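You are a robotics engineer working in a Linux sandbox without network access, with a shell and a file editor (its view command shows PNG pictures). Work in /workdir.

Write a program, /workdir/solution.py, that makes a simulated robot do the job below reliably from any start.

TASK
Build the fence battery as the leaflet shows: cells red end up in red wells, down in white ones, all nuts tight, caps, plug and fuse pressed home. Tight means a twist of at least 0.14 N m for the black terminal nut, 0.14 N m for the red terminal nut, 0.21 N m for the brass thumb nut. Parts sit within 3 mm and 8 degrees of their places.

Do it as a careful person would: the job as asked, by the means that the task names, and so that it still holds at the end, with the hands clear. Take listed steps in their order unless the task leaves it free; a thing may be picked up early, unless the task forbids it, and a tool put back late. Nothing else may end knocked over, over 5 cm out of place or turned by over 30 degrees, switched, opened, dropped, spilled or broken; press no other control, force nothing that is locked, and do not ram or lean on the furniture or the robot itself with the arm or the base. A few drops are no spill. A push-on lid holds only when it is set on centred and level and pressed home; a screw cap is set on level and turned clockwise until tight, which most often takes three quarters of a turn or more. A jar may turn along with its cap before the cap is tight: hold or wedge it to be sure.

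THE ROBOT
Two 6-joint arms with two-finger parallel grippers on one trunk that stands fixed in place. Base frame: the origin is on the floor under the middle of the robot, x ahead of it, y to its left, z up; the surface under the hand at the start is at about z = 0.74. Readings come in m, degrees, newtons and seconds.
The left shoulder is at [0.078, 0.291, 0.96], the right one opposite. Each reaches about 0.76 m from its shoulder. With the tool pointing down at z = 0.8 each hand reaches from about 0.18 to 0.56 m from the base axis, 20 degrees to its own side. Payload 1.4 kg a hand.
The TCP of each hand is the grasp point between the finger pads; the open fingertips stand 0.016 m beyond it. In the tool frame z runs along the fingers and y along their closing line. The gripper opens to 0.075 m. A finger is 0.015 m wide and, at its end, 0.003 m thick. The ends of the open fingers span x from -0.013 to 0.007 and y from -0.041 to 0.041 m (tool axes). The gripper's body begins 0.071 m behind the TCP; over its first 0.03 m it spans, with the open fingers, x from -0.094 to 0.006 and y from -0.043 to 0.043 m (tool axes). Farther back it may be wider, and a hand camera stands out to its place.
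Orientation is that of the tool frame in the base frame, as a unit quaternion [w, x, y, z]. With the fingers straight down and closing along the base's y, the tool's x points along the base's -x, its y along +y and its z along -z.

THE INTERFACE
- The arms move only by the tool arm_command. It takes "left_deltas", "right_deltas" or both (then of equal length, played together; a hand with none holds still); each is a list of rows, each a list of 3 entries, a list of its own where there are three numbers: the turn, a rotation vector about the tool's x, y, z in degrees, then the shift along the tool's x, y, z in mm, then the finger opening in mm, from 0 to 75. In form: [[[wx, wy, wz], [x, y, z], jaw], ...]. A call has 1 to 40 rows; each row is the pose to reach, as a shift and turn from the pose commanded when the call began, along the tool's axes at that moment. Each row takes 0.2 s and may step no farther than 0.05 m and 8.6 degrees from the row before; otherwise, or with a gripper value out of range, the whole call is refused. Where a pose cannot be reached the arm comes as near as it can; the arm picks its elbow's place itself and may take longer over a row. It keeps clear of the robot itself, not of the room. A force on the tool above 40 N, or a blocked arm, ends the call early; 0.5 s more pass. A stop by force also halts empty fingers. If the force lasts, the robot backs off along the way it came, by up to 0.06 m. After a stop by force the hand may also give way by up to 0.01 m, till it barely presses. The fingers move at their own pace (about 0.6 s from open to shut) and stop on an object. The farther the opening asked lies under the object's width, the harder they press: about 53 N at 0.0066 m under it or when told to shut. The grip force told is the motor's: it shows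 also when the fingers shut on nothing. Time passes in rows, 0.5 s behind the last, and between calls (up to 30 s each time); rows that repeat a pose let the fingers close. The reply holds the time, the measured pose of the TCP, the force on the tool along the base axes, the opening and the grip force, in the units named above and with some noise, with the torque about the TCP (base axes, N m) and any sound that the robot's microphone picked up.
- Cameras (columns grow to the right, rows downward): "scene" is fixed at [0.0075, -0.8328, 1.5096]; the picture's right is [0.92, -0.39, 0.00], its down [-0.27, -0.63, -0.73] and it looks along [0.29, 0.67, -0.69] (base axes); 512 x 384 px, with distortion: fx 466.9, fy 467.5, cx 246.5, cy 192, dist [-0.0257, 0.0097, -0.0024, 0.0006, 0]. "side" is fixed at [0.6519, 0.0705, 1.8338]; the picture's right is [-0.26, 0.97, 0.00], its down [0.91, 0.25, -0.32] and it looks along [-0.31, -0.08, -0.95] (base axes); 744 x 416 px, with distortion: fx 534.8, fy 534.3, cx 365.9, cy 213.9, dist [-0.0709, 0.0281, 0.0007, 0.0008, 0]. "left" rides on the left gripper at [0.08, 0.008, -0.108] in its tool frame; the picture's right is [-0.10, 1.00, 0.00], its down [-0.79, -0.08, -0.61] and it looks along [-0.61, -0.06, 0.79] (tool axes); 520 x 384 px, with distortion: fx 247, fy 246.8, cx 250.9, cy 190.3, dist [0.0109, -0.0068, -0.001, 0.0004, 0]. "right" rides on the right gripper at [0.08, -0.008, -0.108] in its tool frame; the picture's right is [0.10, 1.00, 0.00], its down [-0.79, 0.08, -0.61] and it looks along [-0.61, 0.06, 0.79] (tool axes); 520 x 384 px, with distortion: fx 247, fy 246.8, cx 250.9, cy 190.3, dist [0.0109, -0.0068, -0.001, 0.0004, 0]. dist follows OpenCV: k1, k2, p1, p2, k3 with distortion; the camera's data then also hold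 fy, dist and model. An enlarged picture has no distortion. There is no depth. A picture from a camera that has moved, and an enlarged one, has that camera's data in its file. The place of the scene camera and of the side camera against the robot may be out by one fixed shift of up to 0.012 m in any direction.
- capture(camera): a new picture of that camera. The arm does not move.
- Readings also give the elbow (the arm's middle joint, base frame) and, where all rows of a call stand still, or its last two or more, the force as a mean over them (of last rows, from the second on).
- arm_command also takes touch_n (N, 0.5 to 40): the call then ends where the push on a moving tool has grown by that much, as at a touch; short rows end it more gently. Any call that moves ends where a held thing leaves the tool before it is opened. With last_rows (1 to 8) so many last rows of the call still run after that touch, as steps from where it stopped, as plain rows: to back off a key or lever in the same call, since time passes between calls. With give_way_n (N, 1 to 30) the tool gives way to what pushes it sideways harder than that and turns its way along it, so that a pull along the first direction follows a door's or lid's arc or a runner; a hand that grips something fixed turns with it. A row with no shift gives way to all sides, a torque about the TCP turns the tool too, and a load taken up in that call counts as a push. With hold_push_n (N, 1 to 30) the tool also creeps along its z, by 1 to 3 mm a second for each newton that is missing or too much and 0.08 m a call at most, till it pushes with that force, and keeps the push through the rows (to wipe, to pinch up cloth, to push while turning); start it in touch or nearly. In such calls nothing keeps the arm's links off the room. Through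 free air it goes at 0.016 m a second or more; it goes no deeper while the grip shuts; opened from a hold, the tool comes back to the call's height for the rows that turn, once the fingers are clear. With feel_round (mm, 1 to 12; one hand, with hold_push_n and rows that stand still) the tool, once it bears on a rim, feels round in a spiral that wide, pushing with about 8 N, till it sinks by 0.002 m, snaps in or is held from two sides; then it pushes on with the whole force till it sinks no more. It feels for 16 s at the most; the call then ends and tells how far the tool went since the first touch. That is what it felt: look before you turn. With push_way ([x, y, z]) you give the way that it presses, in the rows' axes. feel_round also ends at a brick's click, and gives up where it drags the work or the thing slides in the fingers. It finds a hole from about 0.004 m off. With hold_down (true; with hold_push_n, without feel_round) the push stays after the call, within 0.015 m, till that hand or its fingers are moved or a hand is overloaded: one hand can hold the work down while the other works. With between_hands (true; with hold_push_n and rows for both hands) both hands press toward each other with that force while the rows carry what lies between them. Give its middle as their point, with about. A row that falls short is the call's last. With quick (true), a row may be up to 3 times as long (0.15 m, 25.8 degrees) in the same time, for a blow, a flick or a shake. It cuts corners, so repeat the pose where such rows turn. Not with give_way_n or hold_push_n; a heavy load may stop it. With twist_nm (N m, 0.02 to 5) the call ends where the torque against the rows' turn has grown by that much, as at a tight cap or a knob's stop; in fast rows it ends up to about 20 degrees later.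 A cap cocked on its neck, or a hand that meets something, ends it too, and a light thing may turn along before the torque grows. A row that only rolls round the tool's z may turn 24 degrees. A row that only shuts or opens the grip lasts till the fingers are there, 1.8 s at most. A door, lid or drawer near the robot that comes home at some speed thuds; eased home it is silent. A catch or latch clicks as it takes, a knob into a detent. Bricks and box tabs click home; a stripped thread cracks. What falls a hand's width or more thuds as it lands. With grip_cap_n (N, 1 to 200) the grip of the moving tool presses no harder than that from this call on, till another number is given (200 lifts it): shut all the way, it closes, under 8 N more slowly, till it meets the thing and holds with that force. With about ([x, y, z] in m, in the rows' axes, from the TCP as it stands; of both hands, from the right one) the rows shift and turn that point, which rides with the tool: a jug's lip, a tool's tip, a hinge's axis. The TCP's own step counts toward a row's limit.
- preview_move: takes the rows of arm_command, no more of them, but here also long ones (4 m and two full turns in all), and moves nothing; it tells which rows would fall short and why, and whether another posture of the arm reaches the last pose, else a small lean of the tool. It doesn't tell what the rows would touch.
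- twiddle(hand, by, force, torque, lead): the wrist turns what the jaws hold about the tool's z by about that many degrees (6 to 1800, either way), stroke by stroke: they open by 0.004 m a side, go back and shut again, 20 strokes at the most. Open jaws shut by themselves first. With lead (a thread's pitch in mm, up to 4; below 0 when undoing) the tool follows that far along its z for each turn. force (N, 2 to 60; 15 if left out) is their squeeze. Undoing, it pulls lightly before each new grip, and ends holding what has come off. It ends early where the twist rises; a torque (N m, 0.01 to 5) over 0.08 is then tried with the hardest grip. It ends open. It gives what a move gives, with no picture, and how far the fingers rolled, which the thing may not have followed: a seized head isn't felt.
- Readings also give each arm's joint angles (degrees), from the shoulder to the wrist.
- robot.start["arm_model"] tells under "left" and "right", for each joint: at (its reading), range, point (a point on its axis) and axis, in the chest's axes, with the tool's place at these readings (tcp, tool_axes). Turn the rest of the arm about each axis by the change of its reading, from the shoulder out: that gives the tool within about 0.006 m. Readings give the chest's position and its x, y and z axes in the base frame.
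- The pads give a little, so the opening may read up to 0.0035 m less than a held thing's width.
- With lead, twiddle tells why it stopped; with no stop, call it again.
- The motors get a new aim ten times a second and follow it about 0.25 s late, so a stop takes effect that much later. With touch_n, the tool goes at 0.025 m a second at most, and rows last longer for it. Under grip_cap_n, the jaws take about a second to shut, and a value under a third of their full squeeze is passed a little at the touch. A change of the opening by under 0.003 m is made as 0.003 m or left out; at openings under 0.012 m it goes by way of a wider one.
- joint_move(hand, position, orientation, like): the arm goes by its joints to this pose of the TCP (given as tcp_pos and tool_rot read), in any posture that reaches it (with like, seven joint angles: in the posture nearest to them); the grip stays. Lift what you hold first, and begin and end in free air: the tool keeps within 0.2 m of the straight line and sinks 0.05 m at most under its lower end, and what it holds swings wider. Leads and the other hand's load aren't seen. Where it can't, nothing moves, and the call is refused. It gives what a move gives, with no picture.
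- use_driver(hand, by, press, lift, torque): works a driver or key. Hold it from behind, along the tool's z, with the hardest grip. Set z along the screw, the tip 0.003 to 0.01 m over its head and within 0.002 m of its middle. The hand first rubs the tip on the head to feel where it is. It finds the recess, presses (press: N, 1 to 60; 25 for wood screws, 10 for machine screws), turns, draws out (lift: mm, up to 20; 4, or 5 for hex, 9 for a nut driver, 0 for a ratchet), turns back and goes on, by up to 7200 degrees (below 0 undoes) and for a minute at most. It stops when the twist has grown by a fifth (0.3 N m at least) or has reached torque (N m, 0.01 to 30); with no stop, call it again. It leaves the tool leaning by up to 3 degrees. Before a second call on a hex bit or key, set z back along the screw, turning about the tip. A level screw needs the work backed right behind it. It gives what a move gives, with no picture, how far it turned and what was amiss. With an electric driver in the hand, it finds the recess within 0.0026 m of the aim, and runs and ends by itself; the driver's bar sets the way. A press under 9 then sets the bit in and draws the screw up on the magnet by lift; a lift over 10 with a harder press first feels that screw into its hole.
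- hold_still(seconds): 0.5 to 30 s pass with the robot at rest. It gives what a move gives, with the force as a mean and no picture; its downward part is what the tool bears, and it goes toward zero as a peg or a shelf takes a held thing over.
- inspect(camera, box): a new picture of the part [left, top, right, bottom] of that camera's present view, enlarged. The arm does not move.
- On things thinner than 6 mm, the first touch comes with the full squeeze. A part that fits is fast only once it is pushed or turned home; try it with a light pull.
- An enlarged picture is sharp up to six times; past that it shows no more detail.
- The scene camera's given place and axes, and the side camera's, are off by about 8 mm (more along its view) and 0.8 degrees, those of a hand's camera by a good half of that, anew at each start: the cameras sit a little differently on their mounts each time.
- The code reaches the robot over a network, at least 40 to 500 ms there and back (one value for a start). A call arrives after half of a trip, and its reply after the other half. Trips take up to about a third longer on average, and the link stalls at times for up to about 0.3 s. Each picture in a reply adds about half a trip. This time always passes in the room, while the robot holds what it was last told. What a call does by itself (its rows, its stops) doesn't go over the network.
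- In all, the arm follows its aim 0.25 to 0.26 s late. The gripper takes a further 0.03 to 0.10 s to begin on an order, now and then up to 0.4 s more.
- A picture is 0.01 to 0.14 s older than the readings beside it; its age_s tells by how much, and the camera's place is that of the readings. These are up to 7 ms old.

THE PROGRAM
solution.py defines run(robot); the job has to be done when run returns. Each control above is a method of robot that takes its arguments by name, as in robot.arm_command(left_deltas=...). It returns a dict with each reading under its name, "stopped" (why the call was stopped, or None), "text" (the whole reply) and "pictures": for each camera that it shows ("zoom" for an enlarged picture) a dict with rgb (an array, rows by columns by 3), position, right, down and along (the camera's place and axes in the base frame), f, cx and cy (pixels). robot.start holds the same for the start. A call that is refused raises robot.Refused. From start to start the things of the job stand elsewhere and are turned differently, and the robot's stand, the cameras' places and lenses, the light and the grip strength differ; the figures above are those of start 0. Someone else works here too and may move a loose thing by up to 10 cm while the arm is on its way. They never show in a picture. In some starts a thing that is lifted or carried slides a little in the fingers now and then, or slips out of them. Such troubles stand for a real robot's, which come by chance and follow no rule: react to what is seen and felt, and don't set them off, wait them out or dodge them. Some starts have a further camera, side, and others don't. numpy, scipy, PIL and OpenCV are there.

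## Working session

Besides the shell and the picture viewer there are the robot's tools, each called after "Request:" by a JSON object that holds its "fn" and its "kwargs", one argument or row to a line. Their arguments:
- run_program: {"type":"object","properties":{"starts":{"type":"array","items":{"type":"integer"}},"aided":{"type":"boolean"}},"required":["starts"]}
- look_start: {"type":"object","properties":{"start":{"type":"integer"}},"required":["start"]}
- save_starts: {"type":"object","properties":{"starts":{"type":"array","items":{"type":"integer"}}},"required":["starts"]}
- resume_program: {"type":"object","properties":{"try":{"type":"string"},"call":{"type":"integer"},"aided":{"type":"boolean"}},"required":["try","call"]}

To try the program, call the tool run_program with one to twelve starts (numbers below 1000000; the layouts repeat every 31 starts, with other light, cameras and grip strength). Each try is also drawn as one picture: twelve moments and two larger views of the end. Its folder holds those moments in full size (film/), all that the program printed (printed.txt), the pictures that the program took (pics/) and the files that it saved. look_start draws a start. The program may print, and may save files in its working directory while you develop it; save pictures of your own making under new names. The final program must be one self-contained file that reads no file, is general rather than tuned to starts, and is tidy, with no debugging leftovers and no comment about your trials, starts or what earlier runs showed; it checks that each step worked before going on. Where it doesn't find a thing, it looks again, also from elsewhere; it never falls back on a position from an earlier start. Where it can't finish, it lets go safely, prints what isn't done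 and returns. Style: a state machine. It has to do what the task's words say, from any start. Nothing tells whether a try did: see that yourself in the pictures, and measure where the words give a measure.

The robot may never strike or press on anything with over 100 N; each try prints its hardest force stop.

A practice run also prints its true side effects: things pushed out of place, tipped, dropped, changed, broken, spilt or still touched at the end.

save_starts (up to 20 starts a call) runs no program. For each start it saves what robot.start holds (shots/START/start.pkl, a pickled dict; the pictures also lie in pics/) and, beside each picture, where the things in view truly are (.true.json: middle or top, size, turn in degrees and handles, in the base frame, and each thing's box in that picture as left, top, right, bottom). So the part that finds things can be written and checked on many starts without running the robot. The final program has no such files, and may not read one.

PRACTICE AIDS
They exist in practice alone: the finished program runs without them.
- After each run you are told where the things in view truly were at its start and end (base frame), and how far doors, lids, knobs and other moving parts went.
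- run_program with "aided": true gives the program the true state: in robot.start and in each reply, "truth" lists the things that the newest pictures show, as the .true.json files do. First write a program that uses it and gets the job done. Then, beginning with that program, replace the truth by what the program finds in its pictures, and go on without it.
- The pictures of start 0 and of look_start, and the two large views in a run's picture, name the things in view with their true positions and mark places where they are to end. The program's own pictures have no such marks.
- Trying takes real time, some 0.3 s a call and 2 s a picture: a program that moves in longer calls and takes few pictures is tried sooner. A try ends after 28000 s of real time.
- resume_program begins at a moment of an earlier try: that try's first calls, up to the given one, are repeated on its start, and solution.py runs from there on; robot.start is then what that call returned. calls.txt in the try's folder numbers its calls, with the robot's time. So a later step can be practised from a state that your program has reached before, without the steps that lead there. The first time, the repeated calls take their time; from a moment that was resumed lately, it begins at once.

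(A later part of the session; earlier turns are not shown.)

```bash
cd /workdir && cat src/d_arm.py
```

```text
# ---------------------------------------------------------------- one arm

JOINTS = [0, 1, 3, 4, 5, 6]
DEAD_BAND = np.array([.15, 1.15, .9, .7, .8, .68]) * DEG
SHAKE_NEAR, SHAKE_FAR = np.array([[.6, 3.5, -4., 2.3, .9, 1.15], [.6, 4.3, -5.3, 2.9, .9, 1.15]]) * DEG
SHAKE_ROWS = np.array([2, 1, 1, 1, 2, 2])
STIFFNESS = np.array([80., 80, 80, 10, 10, 10])
WRIST = np.array([0, 0, 0, 1, 1, 0])
FINGERTIP = np.array([0, 0, .016])
CAMERA_SIZE = np.array([520, 384])


class Chain:
    """The kinematics of an arm as its motors tell them."""

    SQUARE = np.array([0, 0, 90, 90, 90, 0]) * DEG
    LEAST_BEND = 16 * DEG

    def __init__(self, start, side):
        model, chest = start['arm_model'][side], np.array(start['chest position'])
        self.zero = np.array(model['at'])[JOINTS] * DEG
        self.low, self.high = (np.array(model['range'])[JOINTS] * DEG).T
        self.points, self.axes = np.array(model['point'])[JOINTS] + chest, unit(np.array(model['axis'])[JOINTS])
        self.tool = frame(model['tcp'] + chest, Rotation.from_matrix(np.transpose(model['tool_axes'])).as_matrix())
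        tool, points, axes = self.forward(self.SQUARE)
        wrist = np.r_[points[5, :2], points[4, 2]]
        self.wrist_in_tool, self.wrist_length = apply(inv(tool), wrist), norm(wrist - points[3])
        self.shoulder, self.upper, self.fore = points[1] - points[0], norm(points[2] - points[1]), points[3] - points[2]
        self.signs = np.sign(axes[np.arange(6), [2, 1, 1, 1, 0, 2]])

    def forward(self, q):
        """The tool's pose, and the joints' points and axes."""
        turns = turn(self.axes * (q - self.zero)[..., None])
        rot, pos, points, axes = np.eye(3), np.zeros(q.shape[:-1] + (3,)), [], []
        for i in range(6):
            points.append(rot @ self.points[i] + pos)
            rot = rot @ turns[..., i, :, :]
            axes.append(rot @ self.axes[i])
            pos = points[i] - rot @ self.points[i]
        return frame(pos, rot) @ self.tool, np.stack(points, -2), np.stack(axes, -2)

    def jacobian(self, q):
        pose, points, axes = self.forward(q)
        return pose, np.vstack([np.cross(axes, pose[:3, 3] - points).T, axes.T])

    def inverse(self, goal):
        """Joint angles for tool poses, and how much more the elbow is bent than it has to be."""
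        wrist = goal[..., :3, 3] + goal[..., :3, :3] @ self.wrist_in_tool - self.points[0]
        heading = np.arctan2(wrist[..., 1], wrist[..., 0])
        rot = about(2, -heading) @ goal[..., :3, :3] @ DOWNWARD
        pitch, side = np.arctan2(-rot[..., 0, 2], rot[..., 2, 2]), -np.arcsin(np.clip(rot[..., 1, 2], -1, 1))
        roll = np.arctan2(rot[..., 1, 0], rot[..., 1, 1])
        ahead = norm(wrist[..., :2], axis=-1) - self.wrist_length * np.sin(pitch) - self.shoulder[0]
        above = wrist[..., 2] + self.wrist_length * np.cos(pitch) - self.shoulder[2]
        fore = norm(self.fore)
        cosine = (ahead ** 2 + above ** 2 - self.upper ** 2 - fore ** 2) / (2 * self.upper * fore)
        bend = np.arccos(np.clip(cosine, -1, np.cos(self.LEAST_BEND)))
        lean = np.arctan2(ahead, above) - np.arctan2(fore * np.sin(bend), self.upper + fore * np.cos(bend))
        elbow = bend - np.arctan2(self.fore[0], self.fore[2])
        angles = np.stack([heading, lean, elbow, -pitch - lean - elbow, side, roll], -1)
        return self.SQUARE + self.signs * angles, np.arccos(np.clip(cosine, -1, 1)) - self.LEAST_BEND


class Calibration:
    """Where the hand's camera truly is at given motor angles, learnt from views of a known thing.

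    The unknowns: the arm's base, the camera's mount, and for each joint an offset, its play and a ripple."""

    SPREAD = np.r_[30 * MM, 30 * MM, 10 * MM, .8 * DEG, .8 * DEG, 4 * DEG, [1.2 * MM] * 3, [.3 * DEG] * 3,
                   np.array([1, 1, 1, 3, 3, 3]) * DEG, [.04 * DEG] * 6, [.15 * DEG] * 12]
    USUAL = np.r_[np.zeros(18), np.array([.17, .06, .01, .02, .095, .07]) * DEG, np.zeros(12)]
    NOISE = np.r_[[.4 * MM] * 3, [.07 * DEG] * 3]

    def __init__(self, chain, mount):
        self.chain, self.mount = chain, mount
        self.x, self.seen = self.USUAL.copy(), []

    def offsets(self, q, way):
        fixed, play, sine, cosine = self.x[12:].reshape(4, 6)
        return fixed - play * way + sine * np.sin(2 * q) + cosine * np.cos(2 * q)

    def base(self):
        foot = frame(self.chain.points[0])
        return foot @ screw(self.x[:6]) @ inv(foot)

    def true_mount(self):
        return self.mount @ screw(self.x[6:12])

    def camera(self, q, way):
        return self.base() @ self.chain.forward(q + self.offsets(q, way))[0] @ self.true_mount()

    def _slopes(self, q, way):
        base = self.base()
        tool, points, axes = self.chain.forward(q + self.offsets(q, way))
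        pose, points, axes = base @ tool @ self.true_mount(), apply(base, points), axes @ base[:3, :3].T
        joints = np.vstack([np.cross(axes, pose[:3, 3] - points).T, axes.T])
        foot = np.eye(6)
        foot[:3, 3:] = -skew(pose[:3, 3] - points[0])
        terms = [joints * factor for factor in (1, -way, np.sin(2 * q), np.cos(2 * q))]
        return pose, np.hstack([foot, np.kron(np.eye(2), pose[:3, :3]), *terms])

    def learn(self, q, way, pose, covariance):
        self.seen = self.seen[:14] + self.seen[14:][-45:]
        self.seen.append((q, way, pose, inv(covariance + np.diag(self.NOISE ** 2))))
        for _ in range(3 if len(self.seen) < 6 else 1):
            normal, pull = np.diag(self.SPREAD ** -2.), (self.USUAL - self.x) / self.SPREAD ** 2
            for q, way, pose, weight in self.seen:
                guess, slopes = self._slopes(q, way)
                miss = gap(guess, pose)
                trust = 1 / (1 + miss @ weight @ miss / 40) if len(self.seen) > 5 else 1
                normal += trust * slopes.T @ weight @ slopes
                pull += trust * slopes.T @ weight @ miss
            self.x = self.x + np.linalg.solve(normal, pull)


class Arm:
    """Moves one arm in true coordinates and takes pictures with its camera."""

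    def __init__(self, robot, side):
        self.robot, self.side, self.sign = robot, side, 1 if side == 'left' else -1
        self.chain = Chain(robot.start, side)
        self.way, self.jaw, self.load = np.zeros(6), 75., None
        self.droop, self.droop_weight = np.array([0, .6, 1.4, 0, 0, 0]) * DEG, np.array([np.inf, .5, .2, np.inf, np.inf, np.inf])
        self._note(robot.start)
        self.aim, self.goal = self.q.copy(), self.q.copy()
        first = View(robot.start['pictures'][side])
        self.lens = first.f, first.centre
        self.given_mount = inv(self.chain.forward(self.q)[0]) @ first.read
        self.calibration = Calibration(self.chain, self.given_mount)

    # -- readings and kinematics

    def _note(self, reply):
        self.reply = reply
        q = np.array(reply[self.side + '_joint angles'])[JOINTS] * DEG
        pose, jac = self.chain.jacobian(q)
        miss = reply[self.side + '_tcp_pos'] - pose[:3, 3]
        self.q = q + jac[:3].T @ np.linalg.solve(jac[:3] @ jac[:3].T + .02 * np.eye(3), miss)
        self.opening = reply[self.side + '_opening'] / MM
        self.force = np.array(reply.get(self.side + '_mean force', reply[self.side + '_force']))

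    @property
    def mount(self):
        return self.calibration.mount

    def tool_at(self, q, way=0.):
        return self.calibration.camera(q, way) @ inv(self.mount)

    def tool(self):
        return self.tool_at(self.q, self.way)

    def solve(self, goal):
        """Motor angles that put the true tool at the goals, and the angle to spare; below zero: out of reach."""
        cal, chain = self.calibration, self.chain
        link, bend = chain.inverse(inv(cal.base()) @ goal @ self.mount @ inv(cal.true_mount()))
        q = link - cal.offsets(link - cal.offsets(link, 0.), 0.)
        low, high = chain.low + 4 * DEG, chain.high - 4 * DEG
        return np.clip(q, low, high), np.minimum(bend, np.minimum(q - low, high - q).min(-1))

    def bearing(self, point):
        way = point - apply(self.calibration.base(), self.chain.points[0])
        return np.arctan2(way[..., 1], way[..., 0])

    # -- motion

    def anchor(self):
        """Make the commanded pose a known one."""
        pose = self.chain.forward(self.aim)[0]
        turned = np.roll(Rotation.from_matrix(pose[:3, :3]).as_quat(), 1)
        self._note(self.robot.joint_move(hand=self.side, position=pose[:3, 3].tolist(), orientation=turned.tolist()))

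    def send(self, aims, jaw=None, **options):
        """Play a list of aims for the motors, one row each; True if they all ran."""
        self.jaw = self.jaw if jaw is None else float(np.clip(jaw, 0, 75))
        for i in range(0, len(aims), 40):
            chunk = np.array(aims[i:i + 40])
            steps = inv(self.chain.forward(self.aim)[0]) @ self.chain.forward(chunk)[0]
            rows = [[(rotvec(s[:3, :3]) / DEG).tolist(), (s[:3, 3] / MM).tolist(), self.jaw] for s in steps]
            self._note(self.robot.arm_command(**{self.side + '_deltas': rows}, **options))
            for change in np.diff(np.vstack([self.aim, chunk]), axis=0):
                self.way = np.clip(self.way + change / (DEAD_BAND + .1 * DEG), -1, 1)
            self.aim = chunk[-1]
            if self.reply['stopped']:
                self.aim, self.goal = self.q.copy(), self.q.copy()
                return False
        return True

    def steps(self, start, waypoints, length=.036, angle=7 * DEG):
        """Motor angles along straight lines in joint space, in steps that a row may take."""
        path = []
        for q in waypoints:
            poses = self.chain.forward(np.linspace(start, q, 9))[0]
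            way = 8 * gap(poses[:-1], poses[1:])
            n = int(np.ceil(max(norm(way[:, :3], axis=1).max() / length, norm(way[:, 3:], axis=1).max() / angle,
                                np.abs(q - start).max() / (1.3 * angle), .1)))
            path += [start + (q - start) * k / n for k in range(1, n + 1)]
            start = q
        return path

    def line(self, start, goal, step=.01):
        """Motor angles along the straight way between two true poses."""
        way = gap(start, goal)
        n = int(np.ceil(max(norm(way[:3]) / step, norm(way[3:]) / (5 * DEG), .1)))
        return list(self.solve(moved(start, np.outer(np.arange(1, n + 1) / n, way)))[0])

    def strain(self, q, force, point):
        """How far the aims must lie beyond q for this point of the tool to push with this force."""
        tool, jac = self.chain.jacobian(np.asarray(q))
        return jac.T @ np.r_[force, np.cross(tool[:3, :3] @ point, force)] / STIFFNESS

    def rest_aim(self, q, push=0.):
        """The aims with which the motors would stand at q without friction, pushing the load down with that force."""
        aim = q + self.droop * self.chain.jacobian(q)[1][2]
        if self.load is None:
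            return aim + self.strain(q, -push * UP, FINGERTIP)
        return aim + self.strain(q, (self.load.kind.weight - push) * UP, self.load.in_hand[:3, 3])

    def follow(self, path, jaw=None, rest=1, push=0., **options):
        """Run along motor angles, leading each joint by its friction."""
        aims, last, lead = [], self.goal, np.clip((self.aim - self.rest_aim(self.goal, push)) / DEAD_BAND, -1, 1)
        for q in path:
            lead = np.clip(lead + (q - last) / (.25 * DEG), -1, 1)
            aims.append(self.rest_aim(q, push) + .8 * lead * DEAD_BAND)
            last = q
        self.goal = last
        return self.send(self.steps(self.aim, aims, .048, 8.3 * DEG) + aims[-1:] * rest, jaw, **options)

    def tremble(self, aims, size=1., jaw=None, **options):
        """Play aims with a tremble that takes the friction out of the joints and dies away at the end."""
        far = np.clip((abs(self.chain.jacobian(self.q)[1][2, 1]) - .3) / .25, 0, 1)
        rows = np.arange(-len(aims), 8)[:, None] // SHAKE_ROWS
        sizes = np.minimum(1, 1 - .7 * (rows + 1) * SHAKE_ROWS / 8) * (-1.) ** rows * size
        aims = np.array(aims + aims[-1:] * 10) + np.vstack([sizes, np.zeros((2, 6))]) * (SHAKE_NEAR + far * (SHAKE_FAR - SHAKE_NEAR))
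        done = self.send(self.steps(self.aim, aims, .1, 16 * DEG), jaw, quick=True, **options)
        self.way = self.way * (size == 0)
        return done

    def shake(self, path, jaw=None, push=0., **options):
        """Run along motor angles, trembling; the downward push may be one number for each step."""
        self.goal = path[-1]
        return self.tremble([self.rest_aim(q, f) for q, f in zip(path, push * np.ones(len(path)))], jaw=jaw, **options)

    def settle(self, goal, within=1.2 * MM, tries=3, point=(0, 0, 0)):
        """Bring the tool in free air to a nearby pose, exactly; returns by how much the point misses its place."""
        q = self.solve(goal)[0]
        lever = self.chain.jacobian(q)[1][2]
        for _ in range(tries):
            self.shake(self.steps(self.goal, [q], .008, 2 * DEG))
            self.droop_weight = .9 * self.droop_weight + lever ** 2
            self.droop = self.droop + np.clip(q - self.q, -.7 * DEG, .7 * DEG) * lever / self.droop_weight
            miss = norm((apply(self.tool(), point) - apply(goal, point)) * [1, 1, .6])
            if miss < within:
                break
        return miss

    def landing(self, point, target):
        """The turns of the shoulder and the wrist that bring this point of the tool to the target, and its slopes."""
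        tool, jac = self.tool(), self.chain.jacobian(self.q)[1]
        slopes = jac[:3] - skew(tool[:3, :3] @ point) @ jac[3:]
        turns = np.zeros(6)
        turns[[1, 3, 4]] = np.linalg.solve(slopes[:, [1, 3, 4]], target - apply(tool, point))
        return turns, slopes

    def trim(self, point, target, within=.8 * MM, tries=2):
        """Set the wrist so that the shoulder alone will bring this point of the tool down on the target."""
        for attempt in range(tries + 1):
            turns, slopes = self.landing(point, target)
            miss = slopes @ (turns * WRIST)
            miss = norm(miss - slopes[:, 1] * miss[2] / slopes[2, 1])
            if miss < within + attempt * .3 * MM or attempt == tries:
                return miss
            self.tremble([self.aim + turns * WRIST * (.7 if attempt else 1)] * 2, WRIST)

    def land(self, point, target, beyond=7 * MM):
        """Lower the arm by its shoulder alone, on an arc that friction cannot bend."""
        turns, slopes = self.landing(point, target)
        shoulder = np.eye(6)[1]
        first = shoulder * (self.rest_aim(self.q) + DEAD_BAND - self.aim)
        rest = shoulder * (turns[1] - beyond / slopes[2, 1])
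        self.send([self.aim + first + rest * k for k in (0, .25, .5, .75, 1, 1)])
        self.goal = self.q.copy()

    def set_jaw(self, jaw, rows=3, **options):
        self.send([self.aim] * rows, jaw, **options)

    # -- pictures

    def pixels(self, camera, points):
        p = apply(inv(camera), points)
        return self.lens[1] + self.lens[0] * p[..., :2] / np.maximum(p[..., 2:], .02)

    def look(self, points=None, zoom=6.):
        """A picture, enlarged round the given true points if there are any."""
        low, high = np.zeros(2), CAMERA_SIZE
        if points is not None:
            uv = np.clip(self.pixels(self.calibration.camera(self.q, self.way), points), 0, CAMERA_SIZE)
            half = CAMERA_SIZE / 2 * np.clip((np.ptp(uv, axis=0) / CAMERA_SIZE).max(), 1 / zoom, 1)
            middle = np.clip((uv.min(0) + uv.max(0)) / 2, half, CAMERA_SIZE - half)
            low, high = middle - half, middle + half
        view = View(self.robot.inspect(camera=self.side, box=[round(v) for v in (*low, *high)])['pictures']['zoom'])
        view.q, view.way = self.chain.inverse(view.read @ inv(self.given_mount))[0], self.way.copy()
        view.pose = self.calibration.camera(view.q, view.way)
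        view.tool = view.pose @ inv(self.mount)
        view.riders = [(inv(self.mount), gripper_shadow(self.opening))]
        if self.load:
            view.riders.append((inv(self.mount) @ self.load.in_hand, self.load.kind.shape))
        return view

    def gripping(self, width):
        return abs(self.opening - (width - 1.2)) < 2.2

    def find_fingers(self):
        """Measure where the camera sits on the gripper; True if the fingers showed clearly."""
        mount = self.given_mount
        for jaw, reach, spread in ((60, 14, 6 * MM), (16, 10, 1.5 * MM), (60, 8, .7 * MM)):
            self.set_jaw(jaw, 4)
            shape = Shape(*fingers(self.opening))
            view = self.look(apply(self.tool(), shape.corners[shape.corners[:, 2] > -.02] * 1.2), 1.5 if reach > 12 else 4)
            view.pose, view.riders = mount, []
            guess = search([view], np.eye(4), shape, [], [3 * spread] * 3 + [0], spread / 4)[0]
            fit = Fit([view], guess, shape, [], [spread] * 3 + [.004] * 3, (reach, 6, 4, 3), MM)
            mount = inv(fit.pose) @ mount
        self.calibration.mount = mount
        return fit.score > .6
```

```bash
cd /workdir && cat src/e_find.py src/g_bench.py
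```

```text
# ---------------------------------------------------------------- finding things

def blobs(mask, least):
    """The pixel coordinates of each patch in a mask, the largest first."""
    count, labels, stats, _ = cv2.connectedComponentsWithStats(mask.astype(np.uint8))
    order = sorted(range(1, count), key=lambda k: -stats[k, cv2.CC_STAT_AREA])
    return [np.argwhere(labels == k)[:, ::-1].astype(float) for k in order if stats[k, cv2.CC_STAT_AREA] >= least]


def spot_holder(view):
    """The holder as this view shows it, found by its yellow rail with no guess; None if it isn't there."""
    r, g, b = view.smooth.transpose(2, 0, 1)
    yellow = cv2.morphologyEx(((b < .5 * g) & (g > .66 * r) & (g < 1.1 * r) & (r > 60)).astype(np.uint8),
                              cv2.MORPH_CLOSE, np.ones((7, 7), np.uint8))
    found = []
    for patch in blobs(yellow, 300)[:3]:
        points = view.ground(patch, TABLE_Z + .035)
        corners = cv2.boxPoints(cv2.minAreaRect(points[:, :2].astype(np.float32)))
        long_side = max(corners[1] - corners[0], corners[2] - corners[1], key=norm)
        yaw = wrap(np.arctan2(long_side[1], long_side[0]) - np.pi / 2, np.pi)
        guess = level([*corners.mean(0), TABLE_Z], yaw) @ frame([.068, 0, 0])
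        guess = search([view], guess, HOLDER, [TABLE], [.04, .04, 0, 9 * DEG], 4 * MM, 7 * MM)[0]
        found.append(Fit([view], guess, HOLDER, [], [.03] * 3 + [.08] * 3, (16, 10, 7, 5, 3)))
        if found[-1].score > .68:
            break
    best = max(found, key=lambda f: f.score, default=None)
    return best if best and best.score > .6 and best.count > 300 else None


class Sighting:
    """A part of some kind as one view shows it near a guess."""

    def __init__(self, view, kind, guess, others, reach=5 * MM):
        shape, upright = kind.shape, lean_of(guess) < 45 * DEG
        uneven = np.ptp(heights(others, apply(guess, kind.skin * (1 if kind.sides else .7))).clip(0)) > 2 * MM
        turns = .14 if kind.sides or not upright else 0
        guess = search([view], guess, shape, others, [reach, reach, 4 * MM, turns], 1.1 * MM + reach / 20)[0]
        lean, spin = .1 if not upright else .05 if uneven else .006, .06 if kind.sides else 1e-5
        fit = Fit([view], guess, shape, others, [.002] * 3 + [lean, lean, spin], (9, 6, 4, 3), 1.5 * MM)
        faces = Faces(view, fit.pose, shape, others)
        self.pose, self.middle = fit.pose, apply(fit.pose, shape.middle)
        self.score = fit.score * faces.likeness(fit.pose[None])[0] * min(1, faces.shown / .5)


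def agreed(sightings):
    """The best sighting of each place, the best first, with a higher score where other views agree."""
    groups = []
    for seen in sorted(sightings, key=lambda s: -s.score):
        group = next((g for g in groups if norm(g[0].middle - seen.middle) < .016), None)
        groups.append([seen]) if group is None else group.append(seen)
    best = [copy(g[0]) for g in groups]
    for seen, group in zip(best, groups):
        seen.score += .2 * sum(s.score for s in group[1:3])
    return sorted(best, key=lambda s: -s.score)


def on_tray(trays, points):
    return np.any([(np.abs(apply(inv(pose), points)[..., :2]) < shape.solids[0].size).all(-1) for pose, shape in trays], 0)


def candidates(view, kind, rests, trays, most):
    """The poses at which the view looks most like a part of this kind, resting in one of the given ways."""
    size, middle = np.array(view.rgb.shape[1::-1]), kind.height / 2
    stride = max(3, 2.5 * MM * view.f / norm(view.ground(size / 2, TRAY_Z)[0] - view.pose[:3, 3]))
    grid = np.stack(np.meshgrid(*(np.arange(stride, n, stride) for n in size)), -1).reshape(-1, 2)
    found = []
    for backdrop, z in ((WOOD, TRAY_Z), (TABLE, TABLE_Z)):
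        spots, centre = (view.ground(uv, z + middle) - middle * UP for uv in (grid, size / 2))
        spots = spots[on_tray(trays, spots) == (backdrop is WOOD)]
        for rest in rests if len(spots) else ():
            poses, sample = moved(rest, spots), moved(rest, centre[0])
            likeness = Faces(view, sample, kind.shape, []).likeness(poses, 5)
            like = np.flatnonzero(likeness > .45)
            edges = Edges(view, sample, kind.shape, [backdrop], kind.shape.radius / 7) if len(like) else ()
            if len(edges):
                score = edges.scores(poses[like], .7 * stride) / len(edges) * likeness[like]
                found += [(score[k], poses[like[k]]) for k in np.argsort(-score)[:60] if score[k] > .2]
    chosen = []
    for _, pose in sorted(found, key=lambda f: -f[0]):
        if len(chosen) < most and all(norm(apply(pose, kind.shape.middle) - apply(p, kind.shape.middle)) > .02 for p in chosen):
            chosen.append(pose)
    return chosen

# ---------------------------------------------------------------- the bench

class Bench:
    """What is known of the table, and the arms that work on it."""

    def __init__(self, robot):
        self.left, self.right = Arm(robot, 'left'), Arm(robot, 'right')
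        self.holder, self.leaflet, self.trays, self.parts, self.mirages = None, [], [], [], []

    def scene(self, *but):
        """All that is known to stand on the table, as (pose, shape)."""
        fixed = [] if self.holder is None else [(self.holder, HOLDER)]
        return [TABLE] + fixed + self.leaflet + self.trays + [(p.pose, p.kind.shape) for p in self.parts if p not in but and p.pose is not None]

    def relief(self, arm, *but):
        return Relief(self.scene(*but) + [(arm.calibration.base(), STAND)])

    # -- moving about

    def travel(self, arm, goal, jaw=None, rest=2):
        """Go to a pose in free air, over whatever stands in the way."""
        jaw = arm.jaw if jaw is None else jaw
        relief, start = self.relief(arm), arm.tool_at(arm.goal)
        skin = hand_points(arm.opening if arm.load else max(jaw, arm.opening))
        if arm.load:
            skin = np.vstack([skin, apply(arm.load.in_hand, arm.load.kind.skin)])
        routes = []
        for height in min(start[2, 3], goal[2, 3]) + np.array([0, .02, .04, .06, .085, .11, .14, .17, .2]):
            over = [raised(pose, max(0, height - pose[2, 3])) for pose in (start, goal)]
            up, down = arm.line(start, over[0], .025), arm.line(over[1], goal, .025)
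            across = arm.steps(up[-1], [arm.solve(over[1])[0]])
            poses = arm.tool_at(np.array(arm.steps(up[-1], across, .008, 2 * DEG)))
            ends = np.minimum(*(norm(gap(poses, pose) * [1, 1, 1, .1, .1, .1], axis=1) for pose in (start, goal)))
            points = apply(raised(poses, -np.minimum(ends * .6, .028)), skin)
            short = (np.minimum(ends * .4, .012) - 2 * MM - relief.room(points)).max()
            routes.append((max(short, 0), len(routes), [up, across, down]))
            if short <= 0:
                break
        path, last = [], arm.goal
        for leg in min(routes)[2]:
            if np.abs(leg[-1] - last).max() > 1e-3:
                path, last = path + path[-1:] + leg, leg[-1]
        if not arm.follow(path or [last], jaw, rest):
            raise Trouble(f'the {arm.side} arm was stopped on its way')

    def park(self, arm):
        spot = frame([.22, arm.sign * .44, .97], pointing(arm.sign * 25 * DEG, 10 * DEG))
        if norm(apply(arm.calibration.base(), spot[:3, 3]) - arm.tool()[:3, 3]) > .03:
            self.travel(arm, arm.calibration.base() @ spot, rest=0)

    def check_fingers(self, arm):
        for y, tilt in ((.14, 5), (.05, 15), (.22, 0)):
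            self.travel(arm, frame([.3, arm.sign * y - .08, .96], pointing(0, tilt * DEG)))
            if arm.find_fingers():
                return
        raise Trouble(f'the {arm.side} fingers did not show clearly in their camera')

    def other(self, arm):
        return self.left if arm is self.right else self.right

    def take_turn(self, arm):
        """Have the other arm make room."""
        self.park(self.other(arm))

    # -- looking

    def in_sight(self, arm, tools, points):
        """For each tool pose, whether all the points show above the fingers."""
        uv = arm.pixels(tools @ arm.mount, points)
        tips = arm.pixels(arm.mount, np.array([[.007, 0, .02]]))[0]
        return ((uv > 2) & (uv < [CAMERA_SIZE[0] - 2, tips[1]])).all((-1, -2))

    def vantage(self, arm, points, far=.24, heading=0., slant=20 * DEG, lowest=.9):
        """A tool pose from which the camera sees the points: best that far off, along that heading and slant."""
        target, relief = points.mean(0), self.relief(arm)
        grid = np.meshgrid(np.arange(-90, 91, 30) * DEG, np.arange(0, 51, 10) * DEG, np.array([10, 18, 26]) * DEG, far * np.array([1, 1.2, 1.45, 1.8]))
        turned, tilt, off, distance = (g.ravel() for g in grid)
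        tilt = tilt - 10 * DEG
        rot = pointing(arm.bearing(target) + turned, tilt)
        sight = np.c_[-np.sin(off), 0 * off, np.cos(off)] * distance[:, None] + arm.mount[:3, 3]
        tools = frame(target - (rot @ sight[..., None])[..., 0], rot)
        cost = (np.abs(turned - heading) + 2 * np.abs(tilt + off - slant) + 1.5 * (distance / far - 1)
                + 5 * ~self.in_sight(arm, tools, points) + 50 * (arm.solve(tools)[1] < 2 * DEG) + 50 * (tools[:, 2, 3] < lowest))
        skin = hand_points(75)
        for k in np.argsort(cost):
            if cost[k] < 50 and relief.room(apply(raised(tools[k], -.015), skin)) > .01:
                return tools[k]
        return None

    def learn_from(self, arm, view, fit):
        """Tell the arm's calibration where this fit of the holder puts its camera."""
        pose = self.holder @ inv(fit.pose) @ view.pose
        lever = np.eye(6)
        lever[:3, 3:] = -skew(pose[:3, 3] - self.holder[:3, 3])
        lever = lever @ np.kron(np.eye(2), self.holder[:3, :3])
        arm.calibration.learn(view.q, view.way, pose, lever @ inv(fit.info + np.eye(6)) @ lever.T)

    def find_holder(self):
        arm = self.right
        for pos, yaw, tilt in (((.32, -.12, .98), 0, 18), ((.28, -.2, .97), 0, 3), ((.42, -.08, .98), 0, 25),
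                               ((.32, -.02, .97), 0, 12), ((.34, -.3, .98), 0, 20)):
            self.travel(arm, frame(pos, pointing(yaw * DEG, tilt * DEG)))
            view = arm.look()
            fit = spot_holder(view)
            if fit:
                tcp = frame(arm.tool()[:3, 3])
                upright = tcp @ frame(rot=turn(np.cross(fit.pose[:3, 2], UP))) @ inv(tcp) @ fit.pose
                self.holder = level([*upright[:2, 3], TABLE_Z], yaw_of(upright))
                self.learn_from(arm, view, fit)
                return
        raise Trouble('the cell holder was not found')

    def gaze(self, arm, target, heading, tilt, roll, far):
        """A tool pose from which the camera sees the target clear of the fingers; None if there is none."""
        rot = pointing(arm.bearing(target) + heading * DEG, tilt * DEG) @ about(0, roll * DEG)
        pos = target - rot @ (unit(np.array([-.33, 0, .94])) * far + arm.mount[:3, 3])
        pos[2] = max(pos[2], .925)
        return frame(pos, rot) if arm.solve(frame(pos, rot))[1] > 0 and pos[0] > .22 else None

    def calibrate(self, arm):
        """Learn the arm's errors from views of the holder; returns these views."""
        target, views = apply(self.holder, [-.01, 0, .03]), []
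        for heading, tilt, roll, far in ((0, 20, 0, .33), (35, 30, -6, .3), (60, 8, 6, .27), (20, 0, -6, .26), (0, 36, 6, .28),
                                         (-25, 5, 6, .3), (-60, 10, -6, .27), (-40, 30, 0, .3), (0, 12, 0, .23)):
            goals = (self.gaze(arm, target, heading, tilt + more, roll, far + more * .002) for more in range(0, 40, 6))
            goal = next((g for g in goals if g is not None), None)
            if goal is None:
                continue
            self.travel(arm, goal)
            view = arm.look(apply(self.holder, HOLDER.corners * 1.15) if arm.calibration.seen else None)
            fit = Fit([view], self.holder, HOLDER, [], [.01] * 3 + [.03] * 3, (14, 8, 5, 3)) if arm.calibration.seen else None
            if not fit or fit.score < .62:
                fit = spot_holder(view)
            if fit:
                self.learn_from(arm, view, fit)
                view.pose = self.holder @ inv(fit.pose) @ view.pose
                views.append(view)
        if len(arm.calibration.seen) < 4:
            raise Trouble(f'the {arm.side} camera saw too little of the holder')
        return views

    def see_holder(self, arm, near):
        """The motion that takes the holder, round this pose, from where it should be to where this arm sees it."""
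        corners = apply(self.holder, HOLDER.corners)
        view = arm.look(corners[norm((corners - near[:3, 3])[:, :2], axis=1) < .1], 3)
        fit = Fit([view], self.holder, HOLDER, self.scene()[2:], [.002] * 3 + [.004] * 3, (8, 5, 3), 2 * MM)
        return fit.pose @ inv(self.holder)

    def find_leaflet(self, views):
        """Where the leaflet stands behind the holder; if it does not show, the room there is kept free."""
        pose, score = search(views, self.holder @ frame([.24, 0, 0]), LEAFLET, self.scene(), [.1, .08, 0, 16 * DEG], 6 * MM, 8 * MM)
        self.leaflet = [(pose if score > .3 else self.holder @ frame([.17, 0, 0]), LEAFLET)]

    def find_tray(self, arm):
        """Find the tray on this arm's side of the holder; returns close views of it and of the table round it."""
        shape, guess, views = LEFT_TRAY if arm is self.left else RIGHT_TRAY, self.holder @ frame([.03, arm.sign * .3, 0]), []
        for heading in np.array([0, 45, -45]) * DEG:
            if self.go_to_see(arm, apply(guess, circle(.16, 4)), .38, heading, lowest=.98):
                views.append(arm.look())
                pose, score = search(views, guess, shape, self.scene(), [.11, .07, 0, 14 * DEG], 6 * MM, 10 * MM)
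                if score > .35:
                    tiles = self.survey(arm, self.patches(pose))
                    pose = search(tiles, pose, shape, self.scene(), [.012, .012, 0, 2 * DEG], 2 * MM, 10 * MM)[0]
                    fit = Fit(tiles, pose, shape, self.scene(), [.004, .004, 1e-5, 1e-5, 1e-5, .02], (12, 8, 5), 5 * MM)
                    self.trays.append((fit.pose, shape))
                    return tiles
        raise Trouble(f'the {arm.side} tray was not found')

    def go_to_see(self, arm, points, *how, **more):
        pose = self.vantage(arm, points, *how, **more)
        if pose is not None:
            self.travel(arm, pose)
        return pose is not None

    @staticmethod
    def patches(tray):
        """Spots that cover a tray and the table round it."""
        return apply(tray, [(x, y * (-1) ** i, .015) for i, x in enumerate((.16, .04, -.08, -.2)) for y in (-.14, 0, .14)])

    def survey(self, arm, spots, heading=0.):
        """Pictures of the patches of table round these spots."""
        views = []
        for spot in spots:
            patch = spot + circle(.11, 8)
            eye = (arm.tool() @ arm.mount)[:3, 3]
            if not views or not self.in_sight(arm, arm.tool(), patch) or unit(eye - spot)[2] < .78:
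                self.go_to_see(arm, patch, .33, heading, lowest=.93)
            views.append(arm.look(patch))
        return views

    # -- parts

    def locate(self, views, kinds):
        """Find in these views the parts of these kinds whose places are not known."""
        for kind in kinds:
            missing = [p for p in self.parts if p.kind is kind and p.pose is None and p.in_hand is None]
            sightings = []
            for rests in (kind.standing, kind.fallen) if missing else ():
                sightings += [Sighting(view, kind, pose, self.scene()) for view in views
                              for pose in candidates(view, kind, rests, self.trays, len(missing) + 1) if self.may_lie(view, kind, pose)]
                best = [s for s in agreed(sightings) if not any(k is kind and norm(s.middle - at) < .012 for k, at in self.mirages)]
                if len(best) >= len(missing) and best[len(missing) - 1].score > .55:
                    break
            for part, seen in zip(missing, best if missing else ()):
                part.pose = seen.pose if seen.score > .25 else None

    def may_lie(self, view, kind, pose):
        """Whether this is a free place on a tray or on the table."""
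        middle = apply(pose, kind.shape.middle)
        ring = view.pixels(middle * [1, 1, 0] + TABLE_Z * UP + circle(kind.shape.radius + .012, 24))
        green = LOOKS['table'](*view.sample(view.smooth, ring[None])[0].T).mean()
        taken = any(norm(apply(p.pose, p.kind.shape.middle) - middle) < .016 for p in self.parts if p.pose is not None)
        return not taken and heights(self.scene(*self.parts), middle[None])[0] < TRAY_Z + .015 and (on_tray(self.trays, middle) or green > .25)

    def lose(self, part):
        part.last_seen, part.pose = part.pose[:3, 3], None

    def look_for(self, part):
        """Search for a lost part: round the place where it was last, then everywhere, from changing sides."""
        near = self.trays[part.kind not in (GUARD, PLATE, THUMB_NUT, CAP)][0][:3, 3] if part.last_seen is None else part.last_seen
        first = self.left if apply(inv(self.holder), near)[1] > 0 else self.right
        close = near * [1, 1, 0] + TRAY_Z * UP + np.vstack([[0, 0, 0], circle(.11, 6)])
        middle = apply(self.holder, [(x, y, .01) for x, y in ((-.14, -.07), (-.14, .07), (.15, .07), (.15, -.07))])
        rounds = [(first, close, 0)]
        for heading in np.array([0, 60, -60]) * DEG:
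            for arm in first, self.other(first):
                tray = next(pose for pose, shape in self.trays if (shape is LEFT_TRAY) == (arm is self.left))
                rounds.append((arm, np.vstack([self.patches(tray), middle]), heading))
        for arm, spots, heading in rounds:
            self.take_turn(arm)
            self.locate(self.survey(arm, spots, heading), [part.kind])
            if part.pose is not None:
                return
        raise Trouble(f'a {part.kind.name} was not found')

    def free_spots(self, part):
        """Places on the trays at which a part can be set down."""
        grid = [(x, y, .009) for x in np.arange(-.135, .14, .03) for y in np.arange(-.105, .11, .03)]
        spots = np.vstack([apply(pose, grid) for pose, _ in self.trays])
        reach = max(.022, part.kind.shape.radius * .7)
        ground = spots[:, None] + 2 * MM * UP + np.vstack([circle(reach * k, 16) for k in (.1, .55, 1)])
        return spots[Relief(self.scene(part)).room(ground) >= .008]
```

```bash
cd /workdir && cat src/h_plan.py src/i_work.py src/j_job.py
```

```text
# ---------------------------------------------------------------- choosing grips

HEADINGS = np.arange(36) * 10 * DEG
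TILTS = np.arange(0, 46, 5) * DEG


def grip_pose(heading, tilt, height):
    """The tool's pose in the frame of a part when the pads meet its axis at that height."""
    rot = pointing(heading, tilt)
    return frame(np.multiply.outer(height, UP) - rot @ [2 * MM, 0, .012], rot)


def grips_for(kind, pose):
    """The ways to hold a part that rests at this pose, the width held and what speaks against each.

    The grips in one row differ only by a turn about the part's axis."""
    if lean_of(pose) > 45 * DEG:
        tilt, side = (g.reshape(-1, 1) for g in np.meshgrid(np.arange(-40, 46, 5) * DEG, [1, -1]))
        grips = grip_pose((1 - side) * np.pi / 2, tilt + side * np.pi / 2, kind.waist + 0 * tilt)
        return grips, np.ravel(kind.widths)[0] + 0 * tilt, .5 * np.abs(tilt)
    hold, tilt, heading = (g.reshape(-1, len(HEADINGS)) for g in np.meshgrid(kind.holds, TILTS, HEADINGS, indexing='ij'))
    grips = grip_pose(heading, tilt, hold + .004 * np.cos(tilt) + .008 * np.sin(tilt))
    quarter = np.arange(len(HEADINGS)) % 18
    widths = kind.widths if np.isscalar(kind.widths) else np.select([quarter == 0, quarter == 9], kind.widths, 0)
    return grips, widths + 0 * tilt, 70 * np.abs(hold - kind.holds[0]) + .9 * np.abs(tilt - 10 * DEG) ** 1.5


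def pose_costs(arm, relief, tools, widths, gaps, lift):
    """What speaks against each tool pose (infinite: impossible), and the opening that suits it best."""
    spare = np.minimum(arm.solve(tools)[1], arm.solve(raised(tools, lift))[1])
    cost, jaw, widths = np.full(spare.shape, np.inf), np.zeros(spare.shape), widths + np.zeros(spare.shape)
    penalty = [[-MM, 0, 1.5 * MM, 3 * MM, 5 * MM, 8 * MM, 12 * MM], [1e3, 7, 3, 1.3, .5, .15, 0]]
    for width in np.unique(widths[(widths > 0) & (spare > 0)]):
        able = (spare > 0) & (widths == width)
        shut = relief.room(apply(tools[able], hand_points(width)))
        options = np.array([np.interp(np.minimum(shut, relief.room(apply(tools[able], hand_points(min(75, width + 2 * g))))), *penalty)
                            + np.interp(g, [3, 5, 7, 10], [2, .7, .25, 0]) for g in gaps])
        cost[able] = np.where(options.min(0) < 100, options.min(0), np.inf) + 1.5 * np.maximum(0, 1 - spare[able] / (20 * DEG)) ** 2
        jaw[able] = np.minimum(75, width + 2 * np.array(gaps)[options.argmin(0)])
    aside = wrap(np.arctan2(-tools[..., 0, 1], tools[..., 1, 1]) - arm.bearing(tools[..., :3, 3]))
    return cost + .15 * aside ** 2, jaw


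class Pickup:
    """The best ways for an arm to pick up a part that rests at a pose."""

    def __init__(self, arm, relief, kind, pose):
        grips, widths, extra = grips_for(kind, pose)
        cost, jaw = pose_costs(arm, relief, pose @ grips, widths, (5, 7, 10), .025)
        cost += extra
        if not kind.sides:
            cost[cost > cost.min(1, keepdims=True)] = np.inf
        best = np.unravel_index(np.argsort(cost, None)[:min(150, np.isfinite(cost).sum())], cost.shape)
        self.arm, self.relief, self.kind = arm, relief, kind
        self.grips, self.widths, self.costs, self.jaws = grips[best], widths[best], cost[best], jaw[best]


class Move:
    """The best way to bring a part from a pickup to one of several poses, each with its extra cost.

    With turning, the poses are those of a nut all round its stud, and the hand needs room to turn it from there."""

    def __init__(self, pickup, targets, lift, extra=0., turning=False):
        self.arm, self.cost = pickup.arm, np.inf
        if not len(pickup.grips):
            return
        gaps = (7, 10) if turning else (3, 5, 7)
        cost, jaw = pose_costs(self.arm, pickup.relief, targets @ pickup.grips[:, None], pickup.widths[:, None], gaps, lift)
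        sweep = np.zeros(cost.shape)
        if turning:
            worst = np.maximum.accumulate([np.roll(cost, k, 1) for k in range(14)])[3:]
            angles = HEADINGS[3:14]
            options = worst + (5 / angles)[:, None, None] - 2.2
            cost, sweep, jaw = options.min(0), angles[options.argmin(0)], np.full(jaw.shape, pickup.widths[0] + 2 * gaps[0])
        total = cost + extra + pickup.costs[:, None]
        i, k = np.unravel_index(total.argmin(), total.shape)
        self.cost, self.target, self.release_to, self.sweep = total[i, k], targets[k], jaw[i, k], sweep[i, k]
        self.grip, self.width, self.open_to = pickup.grips[i], pickup.widths[i], pickup.jaws[i]


def ways_round(kind, pose):
    """The poses in which a part takes the same place."""
    return pose @ level([0, 0, 0], np.arange(kind.sides) * 2 * np.pi / kind.sides if kind.sides else HEADINGS)


def cheapest(moves):
    return min(moves, key=lambda move: move.cost)


def plan_fitting(bench, part, step):
    """The next move that brings a part to its seat: straight there, or to a free spot for the other arm."""
    kind, seat = part.kind, bench.holder @ step.seat
    reliefs = {arm: bench.relief(arm, part) for arm in (bench.left, bench.right)}
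    pickups = [Pickup(arm, relief, kind, part.pose) for arm, relief in reliefs.items()]

    def to_seat(pickup):
        move = Move(pickup, ways_round(kind, seat), step.mouth + .02, turning=step.twist > 0)
        move.final = True
        return move

    moves = [to_seat(pickup) for pickup in pickups]
    fallen = lean_of(part.pose) > 45 * DEG
    if fallen and kind is not FUSE:
        moves = []
    if moves and cheapest(moves).cost < 3.5:
        return cheapest(moves)
    spots = bench.free_spots(part)
    bases = np.array([apply(arm.calibration.base(), arm.chain.points[0]) for arm in reliefs])
    reaches = norm(spots[:, None, :2] - bases[:, :2], axis=2)
    for pickup, own in zip(pickups, reaches.T):
        if not len(pickup.grips):
            continue
        order = np.abs(own - .36) + .3 * norm(spots - part.pose[:3, 3], axis=1) if fallen else reaches.max(1)
        for spot in spread_out(spots[np.argsort(order)], 3):
            if fallen:
                move = Move(pickup, *righted(kind, spot, pickup.arm))
            else:
                move = Move(pickup, level(spot, HEADINGS[::3] if kind.sides else HEADINGS), .02, 1.5)
                if np.isfinite(move.cost):
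                    other = bench.other(pickup.arm)
                    move.cost += to_seat(Pickup(other, reliefs[other], kind, move.target)).cost
            move.final = False
            moves.append(move)
    if not moves or cheapest(moves).cost == np.inf:
        raise Trouble(f'no arm can take the {kind.name} where it lies')
    return cheapest(moves)


def righted(kind, spot, arm):
    """Where a fallen part may go: on its foot, if need be leaning a little, or else to lie more handily."""
    most = np.arctan2(kind.shape.solids[0].size.min(), kind.height / 2) * .55
    poses, extra = [], []
    for lean in np.array([-1, -.5, 0, .5, 1]) * min(most, 20 * DEG) if kind is not FUSE else ():
        poses += list(level(spot + UP * kind.shape.solids[0].size.max() * abs(np.sin(lean)), HEADINGS[::2]) @ frame(rot=about(1, lean)))
        extra += [1.5 * abs(lean) / most] * len(HEADINGS[::2])
    for side in (90, -90):
        poses.append(level(spot, arm.bearing(spot) + side * DEG) @ kind.fallen[0])
        extra.append(9.)
    return np.array(poses), .02, np.array(extra)


def spread_out(spots, count):
    chosen = []
    for spot in spots:
        if len(chosen) < count and all(norm(spot - other) > .04 for other in chosen):
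            chosen.append(spot)
    return chosen


# ---------------------------------------------------------------- handling one part

class Step:
    """One step of the leaflet: a kind of part and its seat on the holder, in mm.

    mouth: the height at which its foot first meets the holder; push: the force that takes it home;
    twist: the torque that makes it tight."""

    def __init__(self, kind, at, z, mouth, push=3., twist=0.):
        self.kind, self.seat, self.mouth = kind, frame(np.r_[at, z] * MM), (mouth - z) * MM
        self.push, self.twist = push, twist


STEPS = [*(Step(CELL_UP, at, 14, 34) for at, colour in WELLS if colour == 'red'),
         *(Step(CELL_DOWN, at, 14, 34) for at, colour in WELLS if colour == 'white'),
         *(Step(PLATE, at, 84, 131) for at in POSTS),
         *(Step(THUMB_NUT, at, 100, 131, twist=.21) for at in POSTS),
         Step(GUARD, (26, 0), 114, 131),
         *(Step(CAP, at, 118, 131, push=28) for at in POSTS),
         Step(RED_NUT, TERMINALS['red'], 54, 68, twist=.14), Step(BLACK_NUT, TERMINALS['black'], 54, 68, twist=.14),
         Step(FUSE, FUSE_SLOT, 52, 63, push=28), Step(PLUG, SOCKET, 49.8, 62.2, push=28)]


class Carry:
    """One part on its way, in one hand."""

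    def __init__(self, bench, part, move):
        self.bench, self.part, self.kind, self.move, self.arm = bench, part, part.kind, move, move.arm
        self.target = move.target

    # -- picking up

    def reach_over(self, pose):
        """How far the fingertips come below the top of the part when they hold it at this pose."""
        return apply(pose, self.kind.shape.corners)[:, 2].max() - apply(pose @ self.move.grip, FINGERTIP)[2]

    def sight(self, reach):
        """Look at the resting part again; returns how far it lies from where it was thought to be."""
        part = self.part
        view = self.arm.look(self.kind.shape.around(part.pose, reach + 3 * MM))
        seen = Sighting(view, self.kind, part.pose, self.bench.scene(part), reach)
        if seen.score < .2:
            self.bench.lose(part)
            raise Trouble(f'the {self.kind.name} is not where it was seen')
        change, part.pose = gap(part.pose, seen.pose), seen.pose
        return norm(change * [1, 1, .5, .04, .04, .04])

    def approach(self):
        """Bring the open hand over the part; True if it lies as the move was planned for."""
        pose = self.part.pose
        self.bench.take_turn(self.arm)
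        self.bench.travel(self.arm, raised(pose @ self.move.grip, self.reach_over(pose) + .018), self.move.open_to)
        return self.sight(10 * MM) < 7 * MM

    def glide(self, goal, step=4 * MM, push=0.):
        self.arm.shake(self.arm.line(self.arm.tool_at(self.arm.goal), goal, step), push=push)

    def grasp(self):
        arm, part, grip = self.arm, self.part, self.move.grip
        arm.settle(raised(part.pose @ grip, self.reach_over(part.pose) + 6 * MM), 1.2 * MM, 2)
        self.glide(part.pose @ grip)
        self.sight(5 * MM)
        if norm(gap(part.pose @ grip, arm.tool())[:3] * [1, .7, .7]) > 2 * MM:
            arm.settle(part.pose @ grip, 1.2 * MM, 2)
        self.shut()
        self.glide(raised(arm.tool(), .03), 6 * MM)
        self.measure()

    def shut(self, force=200):
        """Close the fingers on the part, which squares it up between the pads."""
        arm, part, planned = self.arm, self.part, inv(self.move.grip)
        arm.set_jaw(0, grip_cap_n=force)
        if not arm.gripping(self.move.width):
            raise Trouble(f'the fingers did not close on the {self.kind.name} as they should')
        part.in_hand = moved(planned, gap(planned, inv(arm.tool()) @ part.pose) * [1, 0, 1, 0, 1, 0])
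        part.pose, arm.load = None, part

    def held(self):
        """The pose of the part in the hand."""
        if not self.arm.gripping(self.move.width):
            raise Trouble(f'the {self.kind.name} left the fingers')
        return self.arm.tool() @ self.part.in_hand

    def measure(self):
        """See how the part sits in the hand."""
        shape, others = self.kind.shape, self.bench.scene()
        view = self.arm.look(shape.around(self.held(), 8 * MM))
        view.riders = view.riders[:1]
        guess = search([view], view.tool @ self.part.in_hand, shape, others, [.011, .011, 0, .15], MM, 2 * MM, view.tool[:3, [2, 0, 1]])[0]
        fit = Fit([view], guess, shape, others, [.0015] * 3 + [.02, .02, .04 if self.kind.sides else 1e-5], (10, 6, 4, 3), 1.2 * MM)
        if fit.score > .3:
            self.part.in_hand = inv(view.tool) @ fit.pose

    # -- putting down

    def tool_for(self, pose):
        return pose @ inv(self.part.in_hand)

    def bring(self, height):
        """Carry the part to this height over its target."""
        self.bench.travel(self.arm, self.tool_for(raised(self.target, height + .012)))
        self.held()
        self.arm.settle(self.tool_for(raised(self.target, height)), 2 * MM, 2)

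    def set_down(self):
        self.bring(.015)
        self.measure()
        self.glide(self.tool_for(raised(self.target, -2 * MM)), 3 * MM, 1.)

    def let_go(self, jaw):
        arm, part = self.arm, self.part
        part.pose, part.in_hand, arm.load = arm.tool() @ part.in_hand, None, None
        arm.follow([arm.q])
        arm.set_jaw(jaw)

    def withdraw(self):
        self.glide(raised(self.arm.tool(), self.reach_over(self.part.pose) + .012), 6 * MM)

    # -- fitting

    def aim(self):
        """Measure the seat and the held part; returns how far the part lies from its seat."""
        self.target = self.bench.see_holder(self.arm, self.move.target) @ self.move.target
        self.measure()
        return gap(self.target, self.held())

    def enter(self, step):
        """Feel the part into the mouth of its seat."""
        arm = self.arm
        for offset in np.vstack([np.zeros((2, 3)), circle(2 * MM, 4), circle(3.5 * MM, 6)]):
            mouth, foot = moved(self.target, offset + step.mouth * UP), self.part.in_hand[:3, 3]
            arm.settle(self.tool_for(raised(mouth, 7 * MM)), 3 * MM, 2, point=foot)
            arm.trim(foot, mouth[:3, 3])
            arm.land(foot, mouth[:3, 3])
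            arm.shake([arm.solve(self.tool_for(raised(mouth, -3 * MM)))[0]] * 4, push=np.array([.5, 1.5, 2.5, 2.5]))
            if self.aim()[2] < step.mouth - 2.5 * MM:
                return
        raise Trouble(f'the {self.kind.name} did not go into its place')

    def slide_home(self, push):
        path = self.arm.line(self.arm.tool(), self.tool_for(self.target), 3 * MM)
        self.arm.shake(path + path[-1:] * 2, push=push)


# ---------------------------------------------------------------- the job

class Job:
    """The state machine: each state is a method that returns the next state."""

    PATIENCE = 8

    def __init__(self, robot):
        self.bench, self.todo, self.troubles = Bench(robot), list(STEPS), 0
        self.bench.parts = [Part(step.kind) for step in STEPS]
        self.refused, self.carry, self.part, self.state = robot.Refused, None, None, self.prepare

    def run(self):
        while self.state:
            try:
                self.state = self.state()
            except (Trouble, self.refused) as trouble:
                print('Trouble:', trouble)
                self.troubles += 1
                self.state = self.recover

    def prepare(self):
        bench = self.bench
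        for arm in bench.left, bench.right:
            arm.anchor()
            bench.take_turn(arm)
            bench.check_fingers(arm)
            arm.set_jaw(75, 1)
        bench.find_holder()
        return self.survey

    def survey(self):
        bench = self.bench
        for arm, kinds in ((bench.right, (GUARD, PLATE, THUMB_NUT, CAP)),
                           (bench.left, (CELL_UP, CELL_DOWN, RED_NUT, BLACK_NUT, PLUG, FUSE))):
            bench.take_turn(arm)
            views = bench.calibrate(arm)
            if not bench.leaflet:
                bench.find_leaflet(views)
            tiles = bench.find_tray(arm)
            bench.locate(tiles + views, kinds)
        return self.choose

    def choose(self):
        if not self.todo:
            return self.finish
        step = self.todo[0]
        seat = (self.bench.holder @ step.seat)[:3, 3]
        if self.part is None:
            loose = [p for p in self.bench.parts if p.kind is step.kind and not p.fitted]
            self.part = min(loose, key=lambda p: np.inf if p.pose is None else norm(p.pose[:3, 3] - seat))
        return self.search if self.part.pose is None else self.approach

    def search(self):
        self.bench.look_for(self.part)
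        return self.approach

    def approach(self):
        self.carry = Carry(self.bench, self.part, plan_fitting(self.bench, self.part, self.todo[0]))
        return self.grasp if self.carry.approach() else self.approach

    def grasp(self):
        self.carry.grasp()
        return self.insert if self.carry.move.final else self.set_down

    def set_down(self):
        self.carry.set_down()
        self.carry.let_go(self.carry.move.release_to)
        self.carry.withdraw()
        return self.approach

    def insert(self):
        step = self.todo[0]
        self.carry.bring(step.mouth + 8 * MM)
        self.carry.aim()
        self.carry.enter(step)
        return self.seat

    def seat(self):
        self.carry.slide_home(self.todo[0].push)
        return self.release

    def release(self):
        self.carry.aim()
        self.carry.let_go(self.carry.move.release_to)
        self.carry.withdraw()
        return self.check

    def check(self):
        self.part.pose, self.part.fitted = self.carry.move.target, True
        self.todo.pop(0)
        self.part, self.carry, self.troubles = None, None, 0
        return self.choose

    def recover(self):
        return None

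    def finish(self):
        for arm in self.bench.left, self.bench.right:
            self.bench.park(arm)
        return None


def run(robot):
    Job(robot).run()
```

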